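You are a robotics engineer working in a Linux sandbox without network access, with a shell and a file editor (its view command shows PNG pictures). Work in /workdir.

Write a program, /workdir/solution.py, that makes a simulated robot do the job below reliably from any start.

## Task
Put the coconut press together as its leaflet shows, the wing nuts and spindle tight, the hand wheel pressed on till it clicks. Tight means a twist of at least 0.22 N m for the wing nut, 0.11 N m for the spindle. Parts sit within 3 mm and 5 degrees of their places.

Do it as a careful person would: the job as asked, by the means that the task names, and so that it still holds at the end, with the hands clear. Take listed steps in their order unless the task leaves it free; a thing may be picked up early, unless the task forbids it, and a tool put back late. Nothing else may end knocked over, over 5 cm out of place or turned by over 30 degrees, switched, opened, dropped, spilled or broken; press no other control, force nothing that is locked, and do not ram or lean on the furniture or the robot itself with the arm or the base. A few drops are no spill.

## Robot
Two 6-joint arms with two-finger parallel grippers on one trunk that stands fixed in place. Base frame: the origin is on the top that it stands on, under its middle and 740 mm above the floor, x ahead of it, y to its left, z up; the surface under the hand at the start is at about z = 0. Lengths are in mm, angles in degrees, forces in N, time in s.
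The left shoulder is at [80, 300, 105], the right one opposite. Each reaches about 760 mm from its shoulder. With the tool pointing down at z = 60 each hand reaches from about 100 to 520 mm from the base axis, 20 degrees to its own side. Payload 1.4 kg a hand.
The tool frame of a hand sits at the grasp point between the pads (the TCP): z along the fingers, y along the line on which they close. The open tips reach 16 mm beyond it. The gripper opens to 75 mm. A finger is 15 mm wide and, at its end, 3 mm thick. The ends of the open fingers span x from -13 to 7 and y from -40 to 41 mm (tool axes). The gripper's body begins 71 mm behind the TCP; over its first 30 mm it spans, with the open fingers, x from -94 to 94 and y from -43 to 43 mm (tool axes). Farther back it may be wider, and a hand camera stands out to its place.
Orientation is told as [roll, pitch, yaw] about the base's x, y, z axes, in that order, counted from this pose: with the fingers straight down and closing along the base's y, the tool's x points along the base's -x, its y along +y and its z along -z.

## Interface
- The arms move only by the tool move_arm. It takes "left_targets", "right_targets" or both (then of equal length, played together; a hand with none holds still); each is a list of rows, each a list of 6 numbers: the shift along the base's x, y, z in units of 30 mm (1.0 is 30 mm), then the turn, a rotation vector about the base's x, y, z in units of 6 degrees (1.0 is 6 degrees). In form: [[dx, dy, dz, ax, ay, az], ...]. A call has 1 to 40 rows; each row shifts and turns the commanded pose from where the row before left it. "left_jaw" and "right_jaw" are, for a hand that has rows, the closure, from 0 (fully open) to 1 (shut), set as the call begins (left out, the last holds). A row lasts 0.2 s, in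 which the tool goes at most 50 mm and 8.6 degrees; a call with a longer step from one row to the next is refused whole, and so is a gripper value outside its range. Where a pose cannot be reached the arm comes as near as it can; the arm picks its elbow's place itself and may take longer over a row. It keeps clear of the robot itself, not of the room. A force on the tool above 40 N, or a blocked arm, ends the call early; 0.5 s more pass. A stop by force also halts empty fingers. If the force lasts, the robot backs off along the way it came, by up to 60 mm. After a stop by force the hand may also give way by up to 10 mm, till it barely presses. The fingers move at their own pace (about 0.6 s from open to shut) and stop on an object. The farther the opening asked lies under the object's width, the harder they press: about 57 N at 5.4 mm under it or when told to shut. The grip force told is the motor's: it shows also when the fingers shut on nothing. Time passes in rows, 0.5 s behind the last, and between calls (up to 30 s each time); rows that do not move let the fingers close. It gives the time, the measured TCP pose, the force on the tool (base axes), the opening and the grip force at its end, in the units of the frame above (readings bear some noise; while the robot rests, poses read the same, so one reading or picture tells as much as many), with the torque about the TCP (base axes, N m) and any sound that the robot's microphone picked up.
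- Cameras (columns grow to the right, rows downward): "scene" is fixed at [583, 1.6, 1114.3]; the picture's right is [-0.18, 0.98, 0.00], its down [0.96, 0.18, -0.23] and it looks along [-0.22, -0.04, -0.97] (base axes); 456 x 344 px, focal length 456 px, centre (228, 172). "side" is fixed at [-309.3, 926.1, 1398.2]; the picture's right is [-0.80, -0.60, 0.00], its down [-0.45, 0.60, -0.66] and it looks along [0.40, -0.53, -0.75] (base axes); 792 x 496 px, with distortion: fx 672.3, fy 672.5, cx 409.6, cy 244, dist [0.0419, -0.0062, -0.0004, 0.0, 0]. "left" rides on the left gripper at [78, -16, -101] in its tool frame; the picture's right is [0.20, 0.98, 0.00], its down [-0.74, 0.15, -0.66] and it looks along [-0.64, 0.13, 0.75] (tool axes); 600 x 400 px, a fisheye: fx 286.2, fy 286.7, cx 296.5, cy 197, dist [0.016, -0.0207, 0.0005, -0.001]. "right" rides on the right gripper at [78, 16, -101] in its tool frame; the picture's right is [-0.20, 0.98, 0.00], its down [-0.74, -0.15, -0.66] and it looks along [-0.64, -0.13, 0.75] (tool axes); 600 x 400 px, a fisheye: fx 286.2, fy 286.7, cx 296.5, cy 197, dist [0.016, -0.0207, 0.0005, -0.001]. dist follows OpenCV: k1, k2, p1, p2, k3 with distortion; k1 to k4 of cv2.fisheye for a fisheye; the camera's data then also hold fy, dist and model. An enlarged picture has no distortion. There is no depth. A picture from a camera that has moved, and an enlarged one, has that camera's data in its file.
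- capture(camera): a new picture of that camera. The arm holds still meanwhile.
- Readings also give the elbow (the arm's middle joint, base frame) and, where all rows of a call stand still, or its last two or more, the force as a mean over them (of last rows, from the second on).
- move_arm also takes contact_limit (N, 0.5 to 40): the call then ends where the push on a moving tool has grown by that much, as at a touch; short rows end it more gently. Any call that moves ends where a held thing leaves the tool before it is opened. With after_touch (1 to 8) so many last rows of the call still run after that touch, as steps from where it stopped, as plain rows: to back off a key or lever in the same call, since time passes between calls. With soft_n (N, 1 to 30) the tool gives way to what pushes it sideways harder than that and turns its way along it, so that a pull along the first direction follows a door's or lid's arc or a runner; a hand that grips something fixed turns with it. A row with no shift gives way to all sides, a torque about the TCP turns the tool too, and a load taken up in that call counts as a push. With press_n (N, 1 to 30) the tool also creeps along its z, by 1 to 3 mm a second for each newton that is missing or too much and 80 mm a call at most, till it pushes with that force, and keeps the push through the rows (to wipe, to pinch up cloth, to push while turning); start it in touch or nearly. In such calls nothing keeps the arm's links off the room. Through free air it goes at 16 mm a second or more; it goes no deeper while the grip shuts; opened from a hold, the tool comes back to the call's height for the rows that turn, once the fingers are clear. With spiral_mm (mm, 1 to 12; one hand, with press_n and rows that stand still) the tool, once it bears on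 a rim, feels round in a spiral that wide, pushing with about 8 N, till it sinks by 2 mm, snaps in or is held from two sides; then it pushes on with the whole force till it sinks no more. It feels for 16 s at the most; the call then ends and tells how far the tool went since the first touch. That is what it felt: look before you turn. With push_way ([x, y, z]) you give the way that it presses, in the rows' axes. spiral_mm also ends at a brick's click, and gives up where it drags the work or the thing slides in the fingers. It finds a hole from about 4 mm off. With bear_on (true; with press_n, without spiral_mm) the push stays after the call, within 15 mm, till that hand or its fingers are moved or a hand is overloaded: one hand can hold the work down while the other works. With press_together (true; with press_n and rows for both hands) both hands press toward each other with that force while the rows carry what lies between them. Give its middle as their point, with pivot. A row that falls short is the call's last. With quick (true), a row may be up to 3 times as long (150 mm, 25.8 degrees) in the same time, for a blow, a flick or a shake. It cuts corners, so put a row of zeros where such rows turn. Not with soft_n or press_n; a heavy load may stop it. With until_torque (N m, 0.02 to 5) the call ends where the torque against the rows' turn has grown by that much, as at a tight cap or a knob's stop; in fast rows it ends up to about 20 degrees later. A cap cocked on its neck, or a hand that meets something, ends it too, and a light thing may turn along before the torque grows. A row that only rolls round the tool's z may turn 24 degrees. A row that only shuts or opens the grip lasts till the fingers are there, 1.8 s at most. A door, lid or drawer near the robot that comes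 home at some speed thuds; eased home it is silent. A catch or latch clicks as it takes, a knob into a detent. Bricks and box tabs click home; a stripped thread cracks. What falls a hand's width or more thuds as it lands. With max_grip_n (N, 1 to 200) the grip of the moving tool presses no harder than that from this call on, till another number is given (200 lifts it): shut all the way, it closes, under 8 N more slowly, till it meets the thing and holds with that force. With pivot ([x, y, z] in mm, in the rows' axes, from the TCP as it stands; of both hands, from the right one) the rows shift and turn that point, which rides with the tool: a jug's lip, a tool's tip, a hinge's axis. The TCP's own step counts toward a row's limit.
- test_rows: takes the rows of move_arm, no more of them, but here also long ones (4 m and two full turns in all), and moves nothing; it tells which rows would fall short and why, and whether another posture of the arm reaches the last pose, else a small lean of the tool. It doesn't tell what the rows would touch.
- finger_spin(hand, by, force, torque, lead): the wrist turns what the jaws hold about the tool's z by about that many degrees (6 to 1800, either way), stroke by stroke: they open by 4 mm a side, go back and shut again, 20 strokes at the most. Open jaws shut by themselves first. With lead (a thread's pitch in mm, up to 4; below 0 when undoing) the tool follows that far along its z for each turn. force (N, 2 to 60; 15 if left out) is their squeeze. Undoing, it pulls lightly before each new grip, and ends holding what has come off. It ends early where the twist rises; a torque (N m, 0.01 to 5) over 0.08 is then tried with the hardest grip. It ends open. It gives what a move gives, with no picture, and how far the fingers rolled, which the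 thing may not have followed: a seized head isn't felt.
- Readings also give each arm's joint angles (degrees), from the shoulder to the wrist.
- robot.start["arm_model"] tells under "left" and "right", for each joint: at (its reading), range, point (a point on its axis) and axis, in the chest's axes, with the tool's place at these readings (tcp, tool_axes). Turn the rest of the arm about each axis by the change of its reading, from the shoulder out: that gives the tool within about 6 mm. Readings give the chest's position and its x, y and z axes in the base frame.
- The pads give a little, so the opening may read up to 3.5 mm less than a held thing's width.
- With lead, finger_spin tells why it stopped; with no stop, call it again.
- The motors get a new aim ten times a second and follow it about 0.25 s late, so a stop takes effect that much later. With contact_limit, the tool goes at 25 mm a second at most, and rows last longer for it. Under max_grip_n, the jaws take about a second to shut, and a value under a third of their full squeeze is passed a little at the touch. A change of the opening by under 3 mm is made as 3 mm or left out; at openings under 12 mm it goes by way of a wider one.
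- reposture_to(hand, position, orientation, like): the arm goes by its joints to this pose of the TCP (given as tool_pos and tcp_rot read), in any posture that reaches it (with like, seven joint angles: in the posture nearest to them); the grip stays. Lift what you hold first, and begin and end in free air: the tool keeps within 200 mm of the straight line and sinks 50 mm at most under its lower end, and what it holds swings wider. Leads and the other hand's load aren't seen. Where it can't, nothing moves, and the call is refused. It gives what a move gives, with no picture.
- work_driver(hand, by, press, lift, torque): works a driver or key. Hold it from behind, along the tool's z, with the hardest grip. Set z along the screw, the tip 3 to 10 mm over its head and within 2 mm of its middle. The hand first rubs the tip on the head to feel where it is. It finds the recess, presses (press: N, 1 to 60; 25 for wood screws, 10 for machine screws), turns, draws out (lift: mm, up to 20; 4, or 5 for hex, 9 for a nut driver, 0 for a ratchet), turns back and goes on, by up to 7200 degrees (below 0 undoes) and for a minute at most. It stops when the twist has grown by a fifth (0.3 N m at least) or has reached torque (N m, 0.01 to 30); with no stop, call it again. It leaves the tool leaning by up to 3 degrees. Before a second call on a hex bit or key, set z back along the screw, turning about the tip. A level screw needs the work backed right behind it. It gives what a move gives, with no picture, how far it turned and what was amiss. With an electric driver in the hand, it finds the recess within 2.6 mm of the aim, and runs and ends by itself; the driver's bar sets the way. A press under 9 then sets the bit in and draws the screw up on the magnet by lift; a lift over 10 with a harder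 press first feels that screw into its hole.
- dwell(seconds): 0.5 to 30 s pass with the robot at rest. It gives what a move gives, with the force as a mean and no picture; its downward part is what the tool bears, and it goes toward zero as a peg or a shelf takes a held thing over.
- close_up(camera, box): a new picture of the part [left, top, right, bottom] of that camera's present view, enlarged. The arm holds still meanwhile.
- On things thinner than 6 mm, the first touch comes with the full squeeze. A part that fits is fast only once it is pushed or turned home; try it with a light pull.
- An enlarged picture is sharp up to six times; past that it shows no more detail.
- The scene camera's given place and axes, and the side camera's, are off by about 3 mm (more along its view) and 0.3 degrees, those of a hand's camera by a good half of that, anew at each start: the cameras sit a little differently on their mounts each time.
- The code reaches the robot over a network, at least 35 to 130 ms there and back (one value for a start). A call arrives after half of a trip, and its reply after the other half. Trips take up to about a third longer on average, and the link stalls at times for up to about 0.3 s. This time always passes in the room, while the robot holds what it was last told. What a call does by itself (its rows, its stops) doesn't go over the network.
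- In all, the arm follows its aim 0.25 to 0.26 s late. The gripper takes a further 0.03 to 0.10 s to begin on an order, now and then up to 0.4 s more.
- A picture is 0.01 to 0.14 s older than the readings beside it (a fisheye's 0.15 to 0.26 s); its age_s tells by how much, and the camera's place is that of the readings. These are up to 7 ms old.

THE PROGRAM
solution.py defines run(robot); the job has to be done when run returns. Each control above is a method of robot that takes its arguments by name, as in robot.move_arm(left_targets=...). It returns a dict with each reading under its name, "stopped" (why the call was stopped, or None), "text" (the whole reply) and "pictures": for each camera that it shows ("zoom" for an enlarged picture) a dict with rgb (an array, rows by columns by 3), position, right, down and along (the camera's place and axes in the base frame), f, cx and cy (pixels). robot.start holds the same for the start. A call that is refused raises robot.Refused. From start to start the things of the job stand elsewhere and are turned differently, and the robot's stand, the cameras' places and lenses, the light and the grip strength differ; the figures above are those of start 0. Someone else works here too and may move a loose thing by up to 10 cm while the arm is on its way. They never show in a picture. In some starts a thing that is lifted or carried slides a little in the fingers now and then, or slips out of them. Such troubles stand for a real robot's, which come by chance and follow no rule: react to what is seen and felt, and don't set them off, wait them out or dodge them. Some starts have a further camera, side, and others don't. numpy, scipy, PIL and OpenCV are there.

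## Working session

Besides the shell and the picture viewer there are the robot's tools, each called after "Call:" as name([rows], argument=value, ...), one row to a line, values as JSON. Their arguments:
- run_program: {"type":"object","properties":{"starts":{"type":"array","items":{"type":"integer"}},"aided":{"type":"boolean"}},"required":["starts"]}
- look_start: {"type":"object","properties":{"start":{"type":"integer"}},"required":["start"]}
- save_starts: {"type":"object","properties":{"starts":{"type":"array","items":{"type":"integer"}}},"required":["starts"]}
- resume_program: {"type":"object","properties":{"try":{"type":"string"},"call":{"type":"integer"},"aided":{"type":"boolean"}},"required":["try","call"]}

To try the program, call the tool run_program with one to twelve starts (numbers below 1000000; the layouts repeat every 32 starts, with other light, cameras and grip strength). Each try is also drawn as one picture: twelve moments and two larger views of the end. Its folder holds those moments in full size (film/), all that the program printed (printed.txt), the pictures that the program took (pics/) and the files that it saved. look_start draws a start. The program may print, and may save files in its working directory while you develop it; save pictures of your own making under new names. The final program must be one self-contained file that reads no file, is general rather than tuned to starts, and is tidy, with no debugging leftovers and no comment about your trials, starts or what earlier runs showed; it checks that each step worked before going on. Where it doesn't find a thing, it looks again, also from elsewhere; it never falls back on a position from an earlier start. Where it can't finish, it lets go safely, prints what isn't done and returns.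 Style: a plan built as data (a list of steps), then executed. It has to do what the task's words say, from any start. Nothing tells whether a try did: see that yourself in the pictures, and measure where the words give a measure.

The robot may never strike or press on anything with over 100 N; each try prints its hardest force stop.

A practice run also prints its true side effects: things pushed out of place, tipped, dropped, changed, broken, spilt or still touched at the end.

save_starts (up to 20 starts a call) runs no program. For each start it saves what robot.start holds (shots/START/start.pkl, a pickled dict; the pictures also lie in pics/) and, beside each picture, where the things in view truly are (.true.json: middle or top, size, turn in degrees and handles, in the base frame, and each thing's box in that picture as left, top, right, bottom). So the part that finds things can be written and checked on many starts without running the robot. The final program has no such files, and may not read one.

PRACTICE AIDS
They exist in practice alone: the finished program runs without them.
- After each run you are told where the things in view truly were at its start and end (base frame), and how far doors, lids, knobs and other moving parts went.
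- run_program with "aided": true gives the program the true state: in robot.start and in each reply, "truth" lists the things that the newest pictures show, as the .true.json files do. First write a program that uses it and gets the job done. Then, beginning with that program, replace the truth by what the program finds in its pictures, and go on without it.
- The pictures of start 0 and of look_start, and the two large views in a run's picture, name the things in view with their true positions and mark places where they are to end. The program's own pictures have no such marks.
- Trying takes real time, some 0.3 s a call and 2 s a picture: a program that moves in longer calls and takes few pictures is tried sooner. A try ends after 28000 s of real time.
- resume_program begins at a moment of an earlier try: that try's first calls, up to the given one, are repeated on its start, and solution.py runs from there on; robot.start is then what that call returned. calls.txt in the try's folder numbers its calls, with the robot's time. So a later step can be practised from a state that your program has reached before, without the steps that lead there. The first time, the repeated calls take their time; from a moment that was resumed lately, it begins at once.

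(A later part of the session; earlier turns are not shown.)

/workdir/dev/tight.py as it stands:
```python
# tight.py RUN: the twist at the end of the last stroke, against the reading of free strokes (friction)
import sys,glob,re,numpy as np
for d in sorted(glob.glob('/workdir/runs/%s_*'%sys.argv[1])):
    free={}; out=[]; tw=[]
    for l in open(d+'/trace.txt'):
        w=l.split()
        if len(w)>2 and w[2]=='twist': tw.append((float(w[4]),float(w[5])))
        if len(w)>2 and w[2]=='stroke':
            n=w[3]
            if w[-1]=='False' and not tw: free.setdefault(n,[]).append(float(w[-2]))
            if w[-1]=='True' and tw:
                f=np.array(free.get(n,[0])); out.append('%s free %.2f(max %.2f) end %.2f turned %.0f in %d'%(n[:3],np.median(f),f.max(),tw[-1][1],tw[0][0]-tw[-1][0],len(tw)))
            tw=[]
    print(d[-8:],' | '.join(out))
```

Call:
run_program(starts=[184,185,186,187,188,189,190,191,192,193,194,195])

```text
start 184: the program ran to its end; ended at 1719 s after 1088 calls; force stops 0; side effects: none; picture: runs/040_start184/film.png
truly, at the start (base frame, mm): press stand middle [397.0, -106.0, 91.0], turned -103.0 degrees; drip pan middle [339.0, 122.0, 10.0], turned -88.0 degrees; sieve disc middle [327.0, 274.0, 11.0], turned 67.0 degrees; pulp bag middle [455.0, 293.0, 33.0], turned -72.0 degrees; press cylinder middle [579.0, 237.0, 44.0], turned 83.0 degrees; piston middle [194.0, -197.0, 23.0], turned -103.0 degrees; crossbar middle [592.0, -467.0, 11.0], turned 6.0 degrees; enamel beaker middle [432.0, -294.0, 19.0], turned 141.0 degrees; wing nut middle [147.0, -316.0, 12.0], turned -107.0 degrees; wing nut middle [479.0, -383.0, 12.0], turned 5.0 degrees; spindle middle [626.0, -358.0, 12.0], turned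 -81.0 degrees; hand wheel middle [392.0, -480.0, 13.0], turned -176.0 degrees; cross divider middle [340.0, 416.0, 35.0], turned 0.0 degrees; locking peg middle [510.0, 425.0, 46.0], turned 90.0 degrees; end wall middle [340.0, 458.0, 35.0], turned 0.0 degrees; spindle block middle [310.0, -410.0, 14.0], turned 90.0 degrees
truly, at the end (base frame, mm): press stand middle [397.0, -106.0, 91.0], turned -103.0 degrees; drip pan middle [407.0, -109.0, 62.0], turned -103.0 degrees; press cylinder middle [423.0, -112.0, 100.0], turned -14.0 degrees; piston middle [424.0, -113.0, 130.0], turned 169.0 degrees; crossbar middle [423.0, -111.0, 167.0], turned 76.0 degrees; enamel beaker middle [322.0, -88.0, 27.0], turned 142.0 degrees; wing nut middle [444.0, -24.0, 180.0], turned -31.0 degrees; wing nut middle [402.0, -200.0, 180.0], turned 32.0 degrees; spindle middle [423.0, -111.0, 193.0], turned 166.0 degrees; hand wheel middle [423.0, -111.0, 233.0], turned 178.0 degrees; cross divider middle [340.0, 542.0, 35.0], turned 0.0 degrees; cross divider middle [340.0, 500.0, 35.0], turned 0.0 degrees; end wall middle [340.0, 584.0, 35.0], turned 0.0 degrees; end wall middle [340.0, 458.0, 35.0], turned 0.0 degrees; cross divider middle [340.0, 416.0, 35.0], turned 0.0 degrees; short slat holder middle [340.0, 500.0, 19.0], turned -90.0 degrees
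truly, parts that move: floor fan vanes turns from 0 (shut) to 180 (open) degrees: 0 at the start, 0 to 0 on the way, 0 at the end
cylinder: the cylinder does not go down
second nut: things are not as they were at the second nut
{'capture': (74, 86), 'close_up': (470, 506), 'move_arm': (530, 2234), 'test_rows': (14, 3)} real 3009 cpu 131 sim 1718.5

start 185: the program ran to its end; ended at 1481 s after 942 calls; force stops 0; side effects: none; picture: runs/040_start185/film.png
truly, at the start (base frame, mm): press stand middle [268.0, 86.0, 91.0], turned -178.0 degrees; drip pan middle [242.0, 286.0, 10.0], turned -89.0 degrees; sieve disc middle [299.0, 470.0, 11.0], turned 17.0 degrees; pulp bag middle [561.0, 457.0, 33.0], turned -14.0 degrees; press cylinder middle [418.0, 325.0, 44.0], turned -92.0 degrees; piston middle [245.0, -108.0, 23.0], turned -94.0 degrees; crossbar middle [430.0, -148.0, 11.0], turned 92.0 degrees; enamel beaker middle [351.0, -191.0, 19.0], turned 55.0 degrees; wing nut middle [95.0, -42.0, 12.0], turned -168.0 degrees; wing nut middle [503.0, -329.0, 12.0], turned 3.0 degrees; spindle middle [611.0, -158.0, 12.0], turned -68.0 degrees; hand wheel middle [384.0, -333.0, 13.0], turned 70.0 degrees; spindle block middle [260.0, -210.0, 14.0], turned 90.0 degrees; press leaflet middle [594.0, 125.0, 133.0], turned -90.0 degrees; locking peg middle [460.0, 625.0, 46.0], turned 90.0 degrees; cross divider middle [290.0, 616.0, 35.0], turned 0.0 degrees
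truly, at the end (base frame, mm): press stand middle [268.0, 86.0, 91.0], turned -178.0 degrees; drip pan middle [268.0, 75.0, 62.0], turned -178.0 degrees; sieve disc middle [269.0, 59.0, 67.0], turned -71.0 degrees; pulp bag middle [269.0, 59.0, 94.0], turned -100.0 degrees; press cylinder middle [268.0, 59.0, 100.0], turned -80.0 degrees; piston middle [268.0, 59.0, 130.0], turned -170.0 degrees; crossbar middle [269.0, 60.0, 167.0], turned 2.0 degrees; enamel beaker middle [265.0, 163.0, 27.0], turned 143.0 degrees; wing nut middle [179.0, 57.0, 180.0], turned 120.0 degrees; wing nut middle [358.0, 62.0, 180.0], turned 65.0 degrees; spindle middle [269.0, 60.0, 193.0], turned -103.0 degrees; hand wheel middle [269.0, 60.0, 233.0], turned 134.0 degrees; cross divider middle [290.0, 616.0, 35.0], turned 0.0 degrees; floor fan vanes middle [218.0, -632.0, 250.0], turned to 0.0 degrees (shut 0.0, open 180.0); end wall middle [290.0, 658.0, 35.0], turned 0.0 degrees; locking peg middle [460.0, 625.0, 46.0], turned 90.0 degrees
truly, parts that move: floor fan vanes turns from 0 (shut) to 180 (open) degrees: 0 at the start, 0 to 0 on the way, 0 at the end
{'capture': (49, 63), 'close_up': (423, 464), 'move_arm': (457, 2110), 'test_rows': (13, 3)} real 2791 cpu 111 sim 1481.0

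start 186: the program ran to its end; ended at 1457 s after 911 calls; force stops 0; side effects: none; picture: runs/040_start186/film.png
truly, at the start (base frame, mm): press stand middle [277.0, -12.0, 91.0], turned -89.0 degrees; drip pan middle [220.0, 201.0, 10.0], turned -78.0 degrees; sieve disc middle [185.0, 362.0, 11.0], turned 163.0 degrees; pulp bag middle [544.0, 343.0, 33.0], turned 110.0 degrees; press cylinder middle [425.0, 203.0, 44.0], turned -70.0 degrees; piston middle [174.0, -206.0, 23.0], turned 79.0 degrees; crossbar middle [555.0, -325.0, 11.0], turned 85.0 degrees; enamel beaker middle [382.0, -237.0, 19.0], turned -55.0 degrees; wing nut middle [459.0, -261.0, 12.0], turned -106.0 degrees; wing nut middle [255.0, -228.0, 12.0], turned 95.0 degrees; spindle middle [387.0, -387.0, 12.0], turned -143.0 degrees; hand wheel middle [166.0, -383.0, 13.0], turned 164.0 degrees; spindle block middle [260.0, -310.0, 14.0], turned 90.0 degrees; locking peg middle [460.0, 525.0, 46.0], turned 90.0 degrees; cross divider middle [290.0, 516.0, 35.0], turned 0.0 degrees; locking peg middle [460.0, 575.0, 46.0], turned 90.0 degrees
truly, at the end (base frame, mm): press stand middle [277.0, -12.0, 91.0], turned -89.0 degrees; drip pan middle [288.0, -12.0, 62.0], turned -89.0 degrees; press cylinder middle [304.0, -12.0, 100.0], turned -65.0 degrees; piston middle [303.0, -13.0, 130.0], turned 94.0 degrees; crossbar middle [304.0, -11.0, 167.0], turned 91.0 degrees; enamel beaker middle [200.0, -13.0, 27.0], turned -39.0 degrees; wing nut middle [303.0, 78.0, 180.0], turned 28.0 degrees; wing nut middle [305.0, -102.0, 180.0], turned 47.0 degrees; spindle middle [304.0, -11.0, 193.0], turned -104.0 degrees; hand wheel middle [304.0, -11.0, 233.0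], turned -65.0 degrees; cross divider middle [290.0, 516.0, 35.0], turned 0.0 degrees; end wall middle [290.0, 558.0, 35.0], turned 0.0 degrees; cross divider middle [290.0, 600.0, 35.0], turned 0.0 degrees; cross divider middle [290.0, 642.0, 35.0], turned 0.0 degrees; locking peg middle [460.0, 525.0, 46.0], turned 90.0 degrees; short slat holder middle [290.0, 600.0, 19.0], turned -90.0 degrees
truly, parts that move: floor fan vanes turns from 0 (shut) to 180 (open) degrees: 0 at the start, 0 to 0 on the way, 0 at the end
second nut: the arm was stopped: stopped in row 5 (right hand): the held thing left the tool; the commanded pose is now the measured one
{'capture': (79, 94), 'close_up': (393, 445), 'move_arm': (427, 1988), 'test_rows': (12, 3)} real 2702 cpu 124 sim 1456.6

start 187: the program ran to its end; ended at 2522 s after 1728 calls; force stops 0; side effects: none; picture: runs/040_start187/film.png
truly, at the start (base frame, mm): press stand middle [413.0, -36.0, 91.0], turned -90.0 degrees; drip pan middle [317.0, 171.0, 10.0], turned -90.0 degrees; sieve disc middle [227.0, 320.0, 11.0], turned 157.0 degrees; pulp bag middle [385.0, 296.0, 33.0], turned -92.0 degrees; press cylinder middle [562.0, 283.0, 44.0], turned 15.0 degrees; piston middle [166.0, -130.0, 23.0], turned 14.0 degrees; crossbar middle [594.0, -368.0, 11.0], turned -4.0 degrees; enamel beaker middle [427.0, -237.0, 19.0], turned -168.0 degrees; wing nut middle [396.0, -412.0, 12.0], turned 99.0 degrees; wing nut middle [436.0, -332.0, 12.0], turned 124.0 degrees; spindle middle [199.0, -461.0, 12.0], turned -109.0 degrees; hand wheel middle [191.0, -250.0, 13.0], turned 38.0 degrees; spindle block middle [310.0, -360.0, 14.0], turned 90.0 degrees; cross divider middle [340.0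, 466.0, 35.0], turned 0.0 degrees; locking peg middle [510.0, 475.0, 46.0], turned 90.0 degrees; end wall middle [340.0, 508.0, 35.0], turned 0.0 degrees
truly, at the end (base frame, mm): press stand middle [413.0, -36.0, 91.0], turned -90.0 degrees; drip pan middle [423.0, -36.0, 62.0], turned -90.0 degrees; sieve disc middle [440.0, -36.0, 67.0], turned 157.0 degrees; pulp bag middle [439.0, -36.0, 94.0], turned -156.0 degrees; press cylinder middle [439.0, -37.0, 100.0], turned 38.0 degrees; piston middle [439.0, -36.0, 130.0], turned 44.0 degrees; crossbar middle [439.0, -36.0, 167.0], turned 89.0 degrees; enamel beaker middle [336.0, -35.0, 27.0], turned 73.0 degrees; wing nut middle [440.0, 54.0, 180.0], turned -136.0 degrees; wing nut middle [439.0, -126.0, 180.0], turned -151.0 degrees; spindle middle [439.0, -36.0, 193.0], turned -135.0 degrees; hand wheel middle [439.0, -36.0, 233.0], turned 57.0 degrees; end wall middle [340.0, 508.0, 35.0], turned 0.0 degrees; cross divider middle [340.0, 550.0, 35.0], turned 0.0 degrees; cross divider middle [340.0, 466.0, 35.0], turned 0.0 degrees; cross divider middle [340.0, 592.0, 35.0], turned 0.0 degrees
truly, parts that move: floor fan vanes turns from 0 (shut) to 180 (open) degrees: 0 at the start, 0 to 0 on the way, 0 at the end
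wheel: the wheel does not sit right
wheel: the wheel does not sit right
wheel: the wheel does not sit right
wheel: the wheel does not sit right
wheel: the wheel does not sit right
wheel: the wheel does not sit right
wheel: the wheel does not sit right
wheel: the wheel does not sit right
wheel: the wheel does not sit right
{'capture': (91, 98), 'close_up': (703, 714), 'move_arm': (914, 3451), 'test_rows': (20, 5)} real 4460 cpu 151 sim 2521.6

start 188: the program ran to its end; ended at 1662 s after 1096 calls; force stops 0; side effects: none; picture: runs/040_start188/film.png
truly, at the start (base frame, mm): press stand middle [246.0, -110.0, 91.0], turned -168.0 degrees; drip pan middle [158.0, 132.0, 10.0], turned -113.0 degrees; sieve disc middle [256.0, 290.0, 11.0], turned -172.0 degrees; pulp bag middle [397.0, 269.0, 33.0], turned -59.0 degrees; press cylinder middle [368.0, 116.0, 44.0], turned -113.0 degrees; piston middle [224.0, -310.0, 23.0], turned 98.0 degrees; crossbar middle [426.0, -432.0, 11.0], turned -88.0 degrees; enamel beaker middle [498.0, -341.0, 19.0], turned -77.0 degrees; wing nut middle [361.0, -292.0, 12.0], turned -14.0 degrees; wing nut middle [350.0, -435.0, 12.0], turned 115.0 degrees; spindle middle [27.0, -486.0, 12.0], turned 128.0 degrees; hand wheel middle [173.0, -510.0, 13.0], turned -46.0 degrees; locking peg middle [410.0, 425.0, 46.0], turned 90.0 degrees; locking peg middle [410.0, 475.0, 46.0], turned 90.0 degrees; cross divider middle [240.0, 416.0, 35.0], turned 0.0 degrees; peg holder middle [410.0, 500.0, 24.0], turned -90.0 degrees
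truly, at the end (base frame, mm): press stand middle [246.0, -110.0, 91.0], turned -168.0 degrees; drip pan middle [248.0, -121.0, 62.0], turned -168.0 degrees; sieve disc middle [251.0, -137.0, 67.0], turned 110.0 degrees; pulp bag middle [251.0, -137.0, 94.0], turned -138.0 degrees; press cylinder middle [251.0, -137.0, 100.0], turned -101.0 degrees; piston middle [251.0, -137.0, 130.0], turned 67.0 degrees; crossbar middle [252.0, -135.0, 167.0], turned 12.0 degrees; enamel beaker middle [231.0, -35.0, 27.0], turned -20.0 degrees; wing nut middle [163.0, -155.0, 180.0], turned 37.0 degrees; wing nut middle [339.0, -118.0, 180.0], turned -139.0 degrees; spindle middle [252.0, -135.0, 193.0], turned 130.0 degrees; hand wheel middle [252.0, -135.0, 233.0], turned 13.0 degrees; locking peg middle [410.0, 525.0, 46.0], turned 90.0 degrees; locking peg middle [410.0, 575.0, 46.0], turned 90.0 degrees; locking peg middle [410.0, 475.0, 46.0], turned 90.0 degrees; cross divider middle [240.0, 542.0, 35.0], turned 0.0 degrees
truly, parts that move: floor fan vanes turns from 0 (shut) to 180 (open) degrees: 0 at the start, 0 to 0 on the way, 0 at the end
spindle: the spindle is not in the hand as it was
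{'capture': (98, 115), 'close_up': (518, 558), 'move_arm': (468, 2098), 'test_rows': (12, 3)} real 2988 cpu 156 sim 1661.6

start 189: the program ran to its end; ended at 1565 s after 1010 calls; force stops 0; side effects: none; picture: runs/040_start189/film.png
truly, at the start (base frame, mm): press stand middle [347.0, -51.0, 91.0], turned -89.0 degrees; drip pan middle [201.0, 156.0, 10.0], turned -88.0 degrees; sieve disc middle [241.0, 329.0, 11.0], turned 0.0 degrees; pulp bag middle [412.0, 279.0, 33.0], turned -152.0 degrees; press cylinder middle [413.0, 138.0, 44.0], turned -92.0 degrees; piston middle [254.0, -255.0, 23.0], turned -75.0 degrees; crossbar middle [543.0, -385.0, 11.0], turned -132.0 degrees; enamel beaker middle [374.0, -225.0, 19.0], turned 106.0 degrees; wing nut middle [410.0, -322.0, 12.0], turned 159.0 degrees; wing nut middle [407.0, -387.0, 12.0], turned -155.0 degrees; spindle middle [165.0, -126.0, 12.0], turned 41.0 degrees; hand wheel middle [286.0, -451.0, 13.0], turned -37.0 degrees; spindle block middle [260.0, -360.0, 14.0], turned 90.0 degrees; locking peg middle [460.0, 475.0, 46.0], turned 90.0 degrees; cross divider middle [290.0, 466.0, 35.0], turned 0.0 degrees; locking peg middle [460.0, 525.0, 46.0], turned 90.0 degrees
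truly, at the end (base frame, mm): press stand middle [347.0, -51.0, 91.0], turned -89.0 degrees; drip pan middle [358.0, -51.0, 62.0], turned -89.0 degrees; pulp bag middle [374.0, -50.0, 94.0], turned 133.0 degrees; press cylinder middle [373.0, -51.0, 100.0], turned -130.0 degrees; piston middle [373.0, -51.0, 130.0], turned 20.0 degrees; crossbar middle [373.0, -50.0, 167.0], turned -89.0 degrees; enamel beaker middle [271.0, -52.0, 27.0], turned 93.0 degrees; wing nut middle [375.0, -140.0, 180.0], turned -148.0 degrees; wing nut middle [371.0, 39.0, 180.0], turned -116.0 degrees; spindle middle [373.0, -50.0, 193.0], turned -173.0 degrees; hand wheel middle [373.0, -50.0, 233.0], turned -6.0 degrees; cross divider middle [290.0, 550.0, 35.0], turned 0.0 degrees; end wall middle [290.0, 508.0, 35.0], turned 0.0 degrees; cross divider middle [290.0, 466.0, 35.0], turned 0.0 degrees; cross divider middle [290.0, 592.0, 35.0], turned 0.0 degrees; end wall middle [290.0, 634.0, 35.0], turned 0.0 degrees
cylinder: the arm was stopped: stopped in row 8 (left hand): the held thing left the tool; the commanded pose is now the measured one
piston: the arm was stopped: stopped in row 4 (right hand): the held thing left the tool; the commanded pose is now the measured one
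{'capture': (93, 115), 'close_up': (429, 455), 'move_arm': (475, 2087), 'test_rows': (13, 3)} real 2822 cpu 122 sim 1564.7

start 190: the program ran to its end; ended at 1770 s after 1166 calls; force stops 0; side effects: none; picture: runs/040_start190/film.png
truly, at the start (base frame, mm): press stand middle [359.0, 66.0, 91.0], turned -1.0 degrees; drip pan middle [336.0, 262.0, 10.0], turned -89.0 degrees; sieve disc middle [261.0, 443.0, 11.0], turned 165.0 degrees; pulp bag middle [429.0, 459.0, 33.0], turned 25.0 degrees; press cylinder middle [495.0, 270.0, 44.0], turned -90.0 degrees; piston middle [275.0, -165.0, 23.0], turned -94.0 degrees; crossbar middle [622.0, -248.0, 11.0], turned -59.0 degrees; enamel beaker middle [405.0, -163.0, 19.0], turned 7.0 degrees; wing nut middle [433.0, -257.0, 12.0], turned -7.0 degrees; wing nut middle [440.0, -355.0, 12.0], turned 150.0 degrees; spindle middle [195.0, -274.0, 12.0], turned 119.0 degrees; hand wheel middle [354.0, -353.0, 13.0], turned 126.0 degrees; spindle block middle [310.0, -260.0, 14.0], turned 90.0 degrees; cross divider middle [340.0, 566.0, 35.0], turned 0.0 degrees; locking peg middle [510.0, 575.0, 46.0], turned 90.0 degrees; press leaflet middle [647.0, 84.0, 133.0], turned -89.0 degrees
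truly, at the end (base frame, mm): press stand middle [359.0, 66.0, 91.0], turned -1.0 degrees; drip pan middle [359.0, 76.0, 62.0], turned -1.0 degrees; press cylinder middle [359.0, 93.0, 100.0], turned -60.0 degrees; piston middle [359.0, 92.0, 130.0], turned -68.0 degrees; crossbar middle [360.0, 93.0, 167.0], turned -1.0 degrees; enamel beaker middle [357.0, -10.0, 27.0], turned 111.0 degrees; wing nut middle [449.0, 90.0, 180.0], turned -17.0 degrees; wing nut middle [269.0, 94.0, 180.0], turned -107.0 degrees; spindle middle [360.0, 93.0, 193.0], turned -44.0 degrees; hand wheel middle [360.0, 93.0, 233.0], turned 156.0 degrees; cross divider middle [340.0, 566.0, 35.0], turned 0.0 degrees; end wall middle [340.0, 608.0, 35.0], turned 0.0 degrees; cross divider middle [340.0, 650.0, 35.0], turned 0.0 degrees; cross divider middle [340.0, 692.0, 35.0], turned 0.0 degrees; short slat holder middle [340.0, 650.0, 19.0], turned -90.0 degrees; spindle block middle [310.0, -260.0, 14.0], turned 90.0 degrees
truly, parts that move: floor fan vanes turns from 0 (shut) to 180 (open) degrees: 0 at the start, 0 to 0 on the way, 0 at the end
beaker: things are not as they were at the beaker
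spindle: the arm was stopped: stopped in row 6 (right hand): the held thing left the tool; the commanded pose is now the measured one
wheel: the wheel does not go in
{'capture': (86, 92), 'close_up': (505, 517), 'move_arm': (561, 2350), 'test_rows': (14, 3)} real 3146 cpu 138 sim 1770.0

start 191: the program ran to its end; ended at 1630 s after 1019 calls; force stops 0; side effects: none; picture: runs/040_start191/film.png
truly, at the start (base frame, mm): press stand middle [327.0, 104.0, 91.0], turned -93.0 degrees; drip pan middle [265.0, 315.0, 10.0], turned -88.0 degrees; sieve disc middle [164.0, 469.0, 11.0], turned 38.0 degrees; pulp bag middle [362.0, 494.0, 33.0], turned -152.0 degrees; press cylinder middle [415.0, 293.0, 44.0], turned -88.0 degrees; piston middle [262.0, -110.0, 23.0], turned -79.0 degrees; crossbar middle [550.0, -207.0, 11.0], turned 14.0 degrees; enamel beaker middle [115.0, -92.0, 19.0], turned -82.0 degrees; wing nut middle [156.0, -185.0, 12.0], turned -178.0 degrees; wing nut middle [465.0, -320.0, 12.0], turned -27.0 degrees; spindle middle [362.0, -266.0, 12.0], turned -63.0 degrees; hand wheel middle [424.0, -112.0, 13.0], turned 154.0 degrees; spindle block middle [260.0, -210.0, 14.0], turned 90.0 degrees; press leaflet middle [594.0, 125.0, 133.0], turned -90.0 degrees; locking peg middle [460.0, 625.0, 46.0], turned 90.0 degrees; cross divider middle [290.0, 616.0, 35.0], turned 0.0 degrees
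truly, at the end (base frame, mm): press stand middle [327.0, 104.0, 91.0], turned -93.0 degrees; drip pan middle [336.0, 105.0, 62.0], turned -93.0 degrees; press cylinder middle [352.0, 103.0, 100.0], turned -58.0 degrees; piston middle [354.0, 103.0, 130.0], turned 12.0 degrees; crossbar middle [353.0, 104.0, 167.0], turned 87.0 degrees; enamel beaker middle [251.0, 108.0, 27.0], turned 109.0 degrees; wing nut middle [348.0, 13.0, 180.0], turned -111.0 degrees; wing nut middle [358.0, 193.0, 180.0], turned -19.0 degrees; spindle middle [353.0, 104.0, 193.0], turned -137.0 degrees; hand wheel middle [353.0, 104.0, 233.0], turned 93.0 degrees; cross divider middle [290.0, 616.0, 35.0], turned 0.0 degrees; end wall middle [290.0, 658.0, 35.0], turned 0.0 degrees; floor fan vanes middle [218.0, -632.0, 250.0], turned to 0.0 degrees (shut 0.0, open 180.0); locking peg middle [460.0, 625.0, 46.0], turned 90.0 degrees; cross divider middle [290.0, 700.0, 35.0], turned 0.0 degrees; locking peg middle [460.0, 675.0, 46.0], turned 90.0 degrees
truly, parts that move: floor fan vanes turns from 0 (shut) to 180 (open) degrees: 0 at the start, 0 to 0 on the way, 0 at the end
sieve: the arm was stopped: stopped in row 18 (left hand): the held thing left the tool; the commanded pose is now the measured one
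piston: things are not as they were at the piston
{'capture': (90, 103), 'close_up': (438, 495), 'move_arm': (476, 2128), 'test_rows': (15, 3)} real 2918 cpu 136 sim 1629.8

start 192: the program ran to its end; ended at 1475 s after 959 calls; force stops 0; side effects: none; picture: runs/040_start192/film.png
truly, at the start (base frame, mm): press stand middle [360.0, -46.0, 91.0], turned -88.0 degrees; drip pan middle [319.0, 173.0, 10.0], turned -87.0 degrees; sieve disc middle [278.0, 321.0, 11.0], turned 144.0 degrees; pulp bag middle [545.0, 313.0, 33.0], turned -112.0 degrees; press cylinder middle [477.0, 151.0, 44.0], turned -4.0 degrees; piston middle [401.0, -257.0, 23.0], turned -3.0 degrees; crossbar middle [514.0, -261.0, 11.0], turned -85.0 degrees; enamel beaker middle [322.0, -446.0, 19.0], turned 90.0 degrees; wing nut middle [418.0, -414.0, 12.0], turned -105.0 degrees; wing nut middle [588.0, -306.0, 12.0], turned -75.0 degrees; spindle middle [185.0, -444.0, 12.0], turned -134.0 degrees; hand wheel middle [173.0, -358.0, 13.0], turned -73.0 degrees; spindle block middle [310.0, -360.0, 14.0], turned 90.0 degrees; cross divider middle [340.0, 466.0, 35.0], turned 0.0 degrees; locking peg middle [510.0, 475.0, 46.0], turned 90.0 degrees; end wall middle [340.0, 508.0, 35.0], turned 0.0 degrees
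truly, at the end (base frame, mm): press stand middle [360.0, -46.0, 91.0], turned -88.0 degrees; drip pan middle [370.0, -46.0, 62.0], turned -87.0 degrees; sieve disc middle [386.0, -45.0, 67.0], turned 102.0 degrees; pulp bag middle [386.0, -45.0, 94.0], turned -161.0 degrees; press cylinder middle [386.0, -46.0, 100.0], turned 2.0 degrees; piston middle [387.0, -45.0, 130.0], turned 11.0 degrees; crossbar middle [386.0, -44.0, 167.0], turned -88.0 degrees; enamel beaker middle [284.0, -49.0, 27.0], turned 92.0 degrees; wing nut middle [383.0, 45.0, 180.0], turned 44.0 degrees; wing nut middle [389.0, -135.0, 180.0], turned -150.0 degrees; spindle middle [386.0, -44.0, 193.0], turned -133.0 degrees; hand wheel middle [386.0, -44.0, 233.0], turned 168.0 degrees; spindle block middle [310.0, -360.0, 14.0], turned 90.0 degrees; cross divider middle [340.0, 550.0, 35.0], turned 0.0 degrees; end wall middle [340.0, 508.0, 35.0], turned 0.0 degrees; cross divider middle [340.0, 466.0, 35.0], turned 0.0 degrees
truly, parts that move: floor fan vanes turns from 0 (shut) to 180 (open) degrees: 0 at the start, 0 to 0 on the way, 0 at the end
{'capture': (69, 75), 'close_up': (411, 444), 'move_arm': (466, 2006), 'test_rows': (13, 2)} real 2679 cpu 111 sim 1474.7

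start 193: the program ran to its end; ended at 1665 s after 1083 calls; force stops 0; side effects: none; picture: runs/040_start193/film.png
truly, at the start (base frame, mm): press stand middle [359.0, -235.0, 91.0], turned 1.0 degrees; drip pan middle [176.0, 46.0, 10.0], turned -80.0 degrees; sieve disc middle [378.0, 128.0, 11.0], turned 137.0 degrees; pulp bag middle [531.0, 163.0, 33.0], turned -134.0 degrees; press cylinder middle [353.0, -39.0, 44.0], turned -82.0 degrees; piston middle [368.0, -446.0, 23.0], turned 14.0 degrees; crossbar middle [575.0, -543.0, 11.0], turned -58.0 degrees; enamel beaker middle [64.0, -440.0, 19.0], turned -15.0 degrees; wing nut middle [141.0, -329.0, 12.0], turned -13.0 degrees; wing nut middle [294.0, -581.0, 12.0], turned 90.0 degrees; spindle middle [426.0, -588.0, 12.0], turned -89.0 degrees; hand wheel middle [177.0, -591.0, 13.0], turned 21.0 degrees; locking peg middle [460.0, 325.0, 46.0], turned 90.0 degrees; locking peg middle [460.0, 375.0, 46.0], turned 90.0 degrees; cross divider middle [290.0, 316.0, 35.0], turned 0.0 degrees; end wall middle [290.0, 358.0, 35.0], turned 0.0 degrees
truly, at the end (base frame, mm): press stand middle [359.0, -235.0, 91.0], turned 1.0 degrees; drip pan middle [359.0, -224.0, 62.0], turned 1.0 degrees; sieve disc middle [359.0, -208.0, 67.0], turned -120.0 degrees; pulp bag middle [359.0, -208.0, 94.0], turned 148.0 degrees; press cylinder middle [359.0, -208.0, 100.0], turned -53.0 degrees; piston middle [358.0, -209.0, 130.0], turned 46.0 degrees; crossbar middle [359.0, -209.0, 167.0], turned 1.0 degrees; enamel beaker middle [360.0, -311.0, 27.0], turned -13.0 degrees; wing nut middle [449.0, -207.0, 180.0], turned 16.0 degrees; wing nut middle [269.0, -209.0, 180.0], turned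 -133.0 degrees; spindle middle [359.0, -209.0, 193.0], turned -167.0 degrees; hand wheel middle [359.0, -209.0, 233.0], turned 25.0 degrees; end wall middle [290.0, 484.0, 35.0], turned 0.0 degrees; cross divider middle [290.0, 442.0, 35.0], turned 0.0 degrees; cross divider middle [290.0, 400.0, 35.0], turned 0.0 degrees; locking peg middle [460.0, 425.0, 46.0], turned 90.0 degrees
truly, parts that move: floor fan vanes turns from 0 (shut) to 180 (open) degrees: 0 at the start, 0 to 0 on the way, 0 at the end
piston: things are not as they were at the piston
second nut: the arm was stopped: stopped in row 6 (right hand): the held thing left the tool; the commanded pose is now the measured one
{'capture': (68, 82), 'close_up': (477, 496), 'move_arm': (524, 2275), 'test_rows': (14, 3)} real 3063 cpu 154 sim 1664.9

start 194: the program ran to its end; ended at 1666 s after 1087 calls; force stops 0; side effects: none; picture: runs/040_start194/film.png
truly, at the start (base frame, mm): press stand middle [321.0, -2.0, 91.0], turned -97.0 degrees; drip pan middle [283.0, 217.0, 10.0], turned -85.0 degrees; sieve disc middle [210.0, 365.0, 11.0], turned 25.0 degrees; pulp bag middle [501.0, 335.0, 33.0], turned -75.0 degrees; press cylinder middle [445.0, 220.0, 44.0], turned -90.0 degrees; piston middle [267.0, -194.0, 23.0], turned -82.0 degrees; crossbar middle [518.0, -241.0, 11.0], turned -6.0 degrees; enamel beaker middle [510.0, -344.0, 19.0], turned 170.0 degrees; wing nut middle [383.0, -174.0, 12.0], turned 116.0 degrees; wing nut middle [171.0, -209.0, 12.0], turned -57.0 degrees; spindle middle [302.0, -449.0, 12.0], turned 163.0 degrees; hand wheel middle [427.0, -328.0, 13.0], turned -38.0 degrees; spindle block middle [260.0, -310.0, 14.0], turned 90.0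 degrees; locking peg middle [460.0, 525.0, 46.0], turned 90.0 degrees; cross divider middle [290.0, 516.0, 35.0], turned 0.0 degrees; locking peg middle [460.0, 575.0, 46.0], turned 90.0 degrees
truly, at the end (base frame, mm): press stand middle [321.0, -2.0, 91.0], turned -97.0 degrees; drip pan middle [331.0, -4.0, 62.0], turned -97.0 degrees; sieve disc middle [347.0, -6.0, 67.0], turned -147.0 degrees; pulp bag middle [346.0, -6.0, 94.0], turned -151.0 degrees; press cylinder middle [348.0, -6.0, 100.0], turned -81.0 degrees; piston middle [348.0, -5.0, 130.0], turned -60.0 degrees; crossbar middle [347.0, -5.0, 167.0], turned 83.0 degrees; enamel beaker middle [245.0, 7.0, 27.0], turned 178.0 degrees; wing nut middle [357.0, 84.0, 180.0], turned 81.0 degrees; wing nut middle [337.0, -95.0, 180.0], turned -65.0 degrees; spindle middle [347.0, -5.0, 193.0], turned -112.0 degrees; hand wheel middle [347.0, -5.0, 233.0], turned -68.0 degrees; cross divider middle [290.0, 516.0, 35.0], turned 0.0 degrees; end wall middle [290.0, 558.0, 35.0], turned 0.0 degrees; cross divider middle [290.0, 600.0, 35.0], turned 0.0 degrees; locking peg middle [460.0, 525.0, 46.0], turned 90.0 degrees
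truly, parts that move: floor fan vanes turns from 0 (shut) to 180 (open) degrees: 0 at the start, 0 to 0 on the way, 0 at the end
bag: the arm was stopped: stopped in row 6 (left hand): the held thing left the tool; the commanded pose is now the measured one
{'capture': (94, 104), 'close_up': (411, 420), 'move_arm': (570, 2396), 'test_rows': (12, 2)} real 3078 cpu 118 sim 1665.8

start 195: the program ran to its end; ended at 1588 s after 1057 calls; force stops 0; side effects: none; picture: runs/040_start195/film.png
truly, at the start (base frame, mm): press stand middle [387.0, -66.0, 91.0], turned -85.0 degrees; drip pan middle [166.0, 69.0, 10.0], turned 163.0 degrees; sieve disc middle [222.0, 350.0, 11.0], turned -30.0 degrees; pulp bag middle [395.0, 337.0, 33.0], turned -54.0 degrees; press cylinder middle [357.0, 173.0, 44.0], turned -65.0 degrees; piston middle [300.0, -255.0, 23.0], turned -90.0 degrees; crossbar middle [597.0, -394.0, 11.0], turned 96.0 degrees; enamel beaker middle [202.0, -433.0, 19.0], turned -97.0 degrees; wing nut middle [214.0, -297.0, 12.0], turned -11.0 degrees; wing nut middle [202.0, -142.0, 12.0], turned 10.0 degrees; spindle middle [475.0, -356.0, 12.0], turned -162.0 degrees; hand wheel middle [429.0, -239.0, 13.0], turned 113.0 degrees; spindle block middle [310.0, -360.0, 14.0], turned 90.0 degrees; cross divider middle [340.0, 466.0, 35.0], turned 0.0 degrees; locking peg middle [510.0, 475.0, 46.0], turned 90.0 degrees; end wall middle [340.0, 508.0, 35.0], turned 0.0 degrees
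truly, at the end (base frame, mm): press stand middle [387.0, -66.0, 91.0], turned -85.0 degrees; drip pan middle [397.0, -65.0, 62.0], turned -85.0 degrees; sieve disc middle [412.0, -64.0, 67.0], turned 168.0 degrees; pulp bag middle [413.0, -64.0, 94.0], turned -43.0 degrees; press cylinder middle [414.0, -63.0, 100.0], turned 7.0 degrees; piston middle [413.0, -63.0, 130.0], turned -74.0 degrees; crossbar middle [413.0, -63.0, 167.0], turned 95.0 degrees; enamel beaker middle [311.0, -72.0, 27.0], turned 56.0 degrees; wing nut middle [406.0, 26.0, 180.0], turned 50.0 degrees; wing nut middle [420.0, -153.0, 180.0], turned 20.0 degrees; spindle middle [413.0, -63.0, 193.0], turned -130.0 degrees; hand wheel middle [413.0, -63.0, 233.0], turned 118.0 degrees; cross divider middle [340.0, 550.0, 35.0], turned 0.0 degrees; end wall middle [340.0, 508.0, 35.0], turned 0.0 degrees; cross divider middle [340.0, 466.0, 35.0], turned 0.0 degrees; cross divider middle [340.0, 592.0, 35.0], turned 0.0 degrees
bag: the arm was stopped: stopped in row 6 (left hand): the held thing left the tool; the commanded pose is now the measured one
wheel: things are not as they were at the wheel
{'capture': (87, 97), 'close_up': (446, 470), 'move_arm': (511, 2105), 'test_rows': (13, 3)} real 2827 cpu 113 sim 1588.3
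```

```bash
cd /workdir
python3 dev/tight.py 040 | cut -c1-200; grep -E "choose wheel| push |eased|TROUBLE|gate 11|stopped" runs/040_start187/trace.txt | awk '/choose wheel/{p=1} p' | cut -c1-190 | (head -42; echo ...; tail -n 16)
```

```text
start184 fir free 0.17(max 0.41) end 0.63 turned 0 in 1 | sec free 0.21(max 0.43) end 0.73 turned 0 in 1 | spi free 0.18(max 0.20) end 0.72 turned 0 in 1
start185 fir free 0.16(max 0.21) end 0.77 turned 2 in 2 | sec free 0.18(max 0.24) end 0.61 turned 0 in 1 | spi free 0.15(max 0.22) end 0.75 turned 0 in 1
start186 fir free 0.17(max 0.21) end 0.65 turned 0 in 1 | sec free 0.18(max 0.22) end 0.80 turned 2 in 2 | spi free 0.17(max 0.20) end 0.53 turned 0 in 1
start187 fir free 0.19(max 0.21) end 0.66 turned 0 in 1 | sec free 0.19(max 0.22) end 0.68 turned 0 in 1 | spi free 0.19(max 0.21) end 0.85 turned 0 in 1
start188 fir free 0.20(max 0.24) end 0.92 turned 2 in 2 | sec free 0.17(max 0.21) end 0.70 turned 0 in 1 | spi free 0.22(max 0.25) end 1.00 turned 0 in 1
start189 fir free 0.17(max 0.29) end 0.63 turned 0 in 1 | sec free 0.18(max 0.24) end 0.60 turned 0 in 1 | spi free 0.19(max 0.23) end 0.53 turned 12 in 5
start190 fir free 0.21(max 0.31) end 0.68 turned 2 in 2 | sec free 0.17(max 0.21) end 0.71 turned 2 in 2 | spi free 0.17(max 0.20) end 0.46 turned 9 in 4
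start191 fir free 0.21(max 0.23) end 0.76 turned 0 in 1 | sec free 0.18(max 0.20) end 0.75 turned 3 in 2 | spi free 0.17(max 0.21) end 0.81 turned 0 in 1
start192 fir free 0.18(max 0.24) end 0.74 turned 3 in 2 | sec free 0.19(max 0.23) end 0.80 turned 0 in 1 | spi free 0.19(max 0.22) end 0.61 turned 2 in 2
start193 fir free 0.19(max 0.25) end 0.75 turned 2 in 2 | sec free 0.16(max 0.19) end 0.61 turned 3 in 2 | spi free 0.15(max 0.19) end 0.42 turned 0 in 1
start194 fir free 0.19(max 0.24) end 0.72 turned 0 in 1 | sec free 0.18(max 0.23) end 0.67 turned 0 in 1 | spi free 0.19(max 0.24) end 0.69 turned 0 in 1
start195 fir free 0.20(max 0.27) end 0.70 turned 0 in 1 | sec free 0.21(max 0.24) end 0.72 turned 0 in 1 | spi free 0.20(max 0.24) end 0.85 turned 0 in 1
1123 1796 choose wheel spindle left 2.13 48.50 50.00 [432.21 -36.21 219.24]
1156 1834 gate 11 9.76 [6.40 -5.20 7.10] [-0.76 -1.85]
1176 1847 gate 11 1.19 [7.60 -7.40 7.40] [-0.44 0.65]
1182 1852 push 8 -1.68 [3.03 -3.15 7.46] [-0.05 -0.01 0.00] [0.12 1.43 2.11 8.82 -1.16 0.29] [-0.03 0.28 -0.27 0.89 0.13 -0.21] 
1183 1853 push 12 -4.34 [0.12 -0.66 5.68] [-0.13 -0.02 -0.09] [0.31 2.81 2.65 13.72 -1.34 0.69] [-0.22 0.02 0.23 0.87 -0.36 -0.65] 
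1184 1855 stopped stopped in row 5 (left hand): the arm was blocked; the commanded pose is now the measured one
1184 1855 push 16 -0.01 [-0.40 -1.25 7.26] [0.17 0.13 0.04] [0.00 0.00 0.00 0.00 0.00 0.00] [-0.32 -0.03 -0.13 0.24 -1.05 -0.82] 
1185 1857 eased 0.61 [1.49 -2.32 1.57] [0.04 0.07 0.12] [-0.23 -0.07 -0.20 0.25 -0.99 -0.69]
1187 1861 TROUBLE wheel the wheel does not sit right attempt:2757 < trouble_with:2727
1193 1878 choose wheel spindle left 3.07 48.50 50.00 [432.36 -36.22 219.71]
1223 1913 gate 11 8.90 [7.30 -5.60 6.70] [-0.51 0.04]
1243 1925 gate 11 1.39 [5.40 -5.10 3.40] [-0.23 0.96]
1249 1930 push 8 -0.87 [5.56 -4.79 12.38] [0.05 0.11 0.00] [0.05 1.74 1.88 8.71 -1.13 0.13] [-0.02 -0.09 0.06 0.51 0.15 -0.08] 
1250 1931 push 12 -3.19 [2.67 -3.06 9.20] [-0.06 0.12 -0.05] [0.22 2.99 2.58 13.46 -1.27 0.63] [-0.19 -0.22 0.42 0.73 -0.42 -0.64] 
1251 1933 stopped stopped in row 5 (left hand): the arm was blocked; the commanded pose is now the measured one
1251 1933 push 16 1.26 [-1.49 -1.64 7.35] [0.14 0.08 0.07] [0.00 0.00 0.00 0.00 0.00 0.00] [-0.35 -0.31 0.05 0.10 -1.05 -0.73] 
1252 1935 eased 1.58 [2.89 -2.85 3.33] [0.13 0.11 0.14] [-0.28 -0.43 0.20 -0.14 -1.05 -0.71]
1254 1939 TROUBLE wheel the wheel does not sit right attempt:2757 < trouble_with:2727
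1258 1952 choose wheel spindle left 3.07 48.50 50.00 [432.43 -36.26 219.75]
1292 1991 gate 11 4.19 [5.20 -5.70 4.20] [-0.71 0.71]
1298 1996 push 8 -2.33 [-0.78 -0.22 4.70] [-0.02 -0.05 0.02] [-0.02 1.37 1.82 7.92 -1.18 0.05] [-0.01 0.25 -0.23 1.00 0.18 -0.04] 
1299 1998 push 12 -3.79 [-3.40 0.04 3.47] [-0.12 -0.11 0.11] [0.13 2.59 2.67 12.66 -1.44 0.31] [-0.16 0.15 -0.03 1.15 -0.34 -0.34] 
1300 2000 stopped stopped in row 5 (left hand): the arm was blocked; the commanded pose is now the measured one
1300 2000 push 16 1.36 [-2.58 -0.96 7.04] [0.14 0.07 0.05] [0.00 0.00 0.00 0.00 0.00 0.00] [-0.34 0.25 -0.84 1.01 -0.82 -0.50] 
1301 2002 eased 2.44 [1.87 -1.77 1.74] [0.11 0.05 0.16] [-0.23 0.23 -0.97 0.95 -0.71 -0.37]
1303 2005 TROUBLE wheel the wheel does not sit right attempt:2757 < trouble_with:2727
1309 2022 choose wheel spindle left 3.07 48.50 50.00 [432.43 -36.31 219.77]
1339 2057 gate 11 8.90 [8.20 -5.50 6.90] [0.45 0.11]
1356 2071 gate 11 8.17 [8.10 -4.90 7.60] [0.36 0.48]
1376 2083 gate 11 8.10 [7.90 -5.20 7.30] [-0.67 0.21]
1389 2092 gate 11 8.75 [6.50 -5.50 7.80] [0.39 -0.04]
1403 2102 gate 11 1.54 [7.20 -6.00 7.20] [-0.12 1.12]
1409 2106 push 8 -0.75 [0.83 -1.31 5.03] [-0.04 0.01 -0.02] [-0.14 0.96 3.03 6.86 -0.96 -0.13] [0.14 0.58 -1.30 1.85 0.12 -0.07] 
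1410 2108 push 12 -3.32 [2.38 -3.55 9.18] [0.00 0.09 0.05] [0.00 2.31 3.50 11.76 -1.24 0.30] [-0.00 0.35 -0.73 1.84 -0.33 -0.56] 
1411 2110 stopped stopped in row 5 (left hand): the arm was blocked; the commanded pose is now the measured one
1411 2110 push 16 0.22 [0.53 -3.50 10.13] [0.18 0.11 0.06] [0.00 0.00 0.00 0.00 0.00 0.00] [-0.39 0.12 -0.72 0.92 -1.09 -0.70] 
1412 2112 eased 1.11 [4.55 -4.08 4.60] [0.16 0.09 0.16] [-0.26 0.08 -0.73 0.73 -0.75 -0.59]
1414 2116 TROUBLE wheel the wheel does not sit right attempt:2757 < trouble_with:2727
1418 2130 choose wheel spindle left 3.07 48.50 50.00 [432.48 -36.38 219.82]
1450 2167 gate 11 7.96 [7.30 -5.30 7.20] [-0.59 0.48]
1456 2171 push 8 -0.57 [3.67 -2.87 9.77] [0.05 0.04 -0.01] [-0.19 1.13 3.09 7.15 -1.10 -0.18] [0.20 0.56 -1.38 1.93 0.08 -0.07] 
1457 2173 push 12 -3.50 [5.32 -5.52 13.96] [0.10 0.21 0.10] [0.05 2.54 3.46 12.12 -1.30 0.24] [-0.04 0.28 -0.68 1.94 -0.51 -0.55] 
...
72 -0.51] 
1717 2500 push 16 -4.35 [2.76 0.63 8.63] [0.07 -0.18 0.15] [0.26 3.80 3.16 15.20 0.06 1.13] [-0.18 0.13 0.26 0.91 -1.24 -0.96] 
1718 2501 push 20 -5.45 [1.79 -0.07 10.58] [0.15 -0.32 0.11] [0.32 4.88 3.88 18.62 0.19 1.48] [-0.25 0.10 0.46 0.92 -1.75 -1.36] 
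1719 2503 push 24 -7.45 [1.50 -0.60 13.84] [0.09 -0.27 0.11] [0.40 6.12 4.26 18.73 0.22 1.24] [-0.38 0.07 0.83 0.85 -2.04 -1.05] 
1720 2505 push 28 -10.65 [-1.61 -2.23 15.70] [0.13 -0.35 0.17] [0.21 6.95 4.94 18.38 -0.13 1.72] [-0.26 0.45 0.88 0.81 -2.01 -1.43] snap
1721 2507 eased -0.96 [-2.02 -3.00 -5.25] [0.01 -0.21 0.18] [-0.26 0.18 -0.37 0.29 -0.86 -1.43]
```

```bash
cd /workdir; sed -n 7,30p dev/harness.py | cut -c1-230; grep -l "was blocked" runs/0{32,35,36,40}_*/trace.txt; grep "choose wheel" runs/040_start187/trace.txt | cut -c1-100 | tail -3; sed -n 1183,1185p runs/040_start187/calls.txt | cut -c1-300
```

```text
class Log:
    def __init__(s, robot, first=0):
        s.r = robot; s.start = robot.start; s.Refused = robot.Refused; s.spent = {}; DEV['n'] = first; s.note(robot.start)
    def note(s, r):
        DEV['t'] = r.get('time', DEV['t']); DEV['pic'] += len(r.get('pictures') or {})
        tr = r.get('truth') or []
        if isinstance(tr, dict): tr = tr.get('things', [])
        for nm in {t['name'] for t in tr}:
            if nm in NM: DEV['truth'][NM[nm]] = [(DEV['n'], t) for t in tr if t['name'] == nm]
    def __getattr__(s, n):
        def f(**k):
            t = time.time(); r = getattr(s.r, n)(**k); a = s.spent.setdefault(n, [0, 0]); a[0] += 1; a[1] += time.time() - t
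            DEV['n'] += 1; s.note(r)
            if n not in ('capture', 'close_up'):
                DEV['moves'].append((DEV['n'], n, k, {a: b for a, b in r.items() if a != 'pictures'}))
                for key in r:
                    if 'sound' in key or 'hear' in key: trace('SOUND', key, r[key])
            return r
        return f
    def save(s):
        pickle.dump(DEV['moves'], open('moves.pkl', 'wb')); print({k: (v[0], round(v[1])) for k, v in s.spent.items()}, 'real', round(time.time() - DEV['t0']), 'cpu', round(time.process_time()), 'sim', DEV['t'])
def fmt(a):
    if isinstance(a, (float, np.floating)): return '%.2f' % a
    if isinstance(a, (np.ndarray, tuple, list)):
runs/036_start172/trace.txt
runs/040_start187/trace.txt
1560 2323 choose wheel spindle left 3.07 48.50 50.00 [432.53 -36.41 219.82]
1625 2401 choose wheel spindle right 3.10 48.50 40.00 [432.57 -36.44 219.82]
1679 2461 choose wheel spindle right 3.12 48.50 40.00 [432.51 -36.41 219.87]
1183 1853.2 s move_arm
1184 1855.4 s move_arm
1185 1857.0 s move_arm
```

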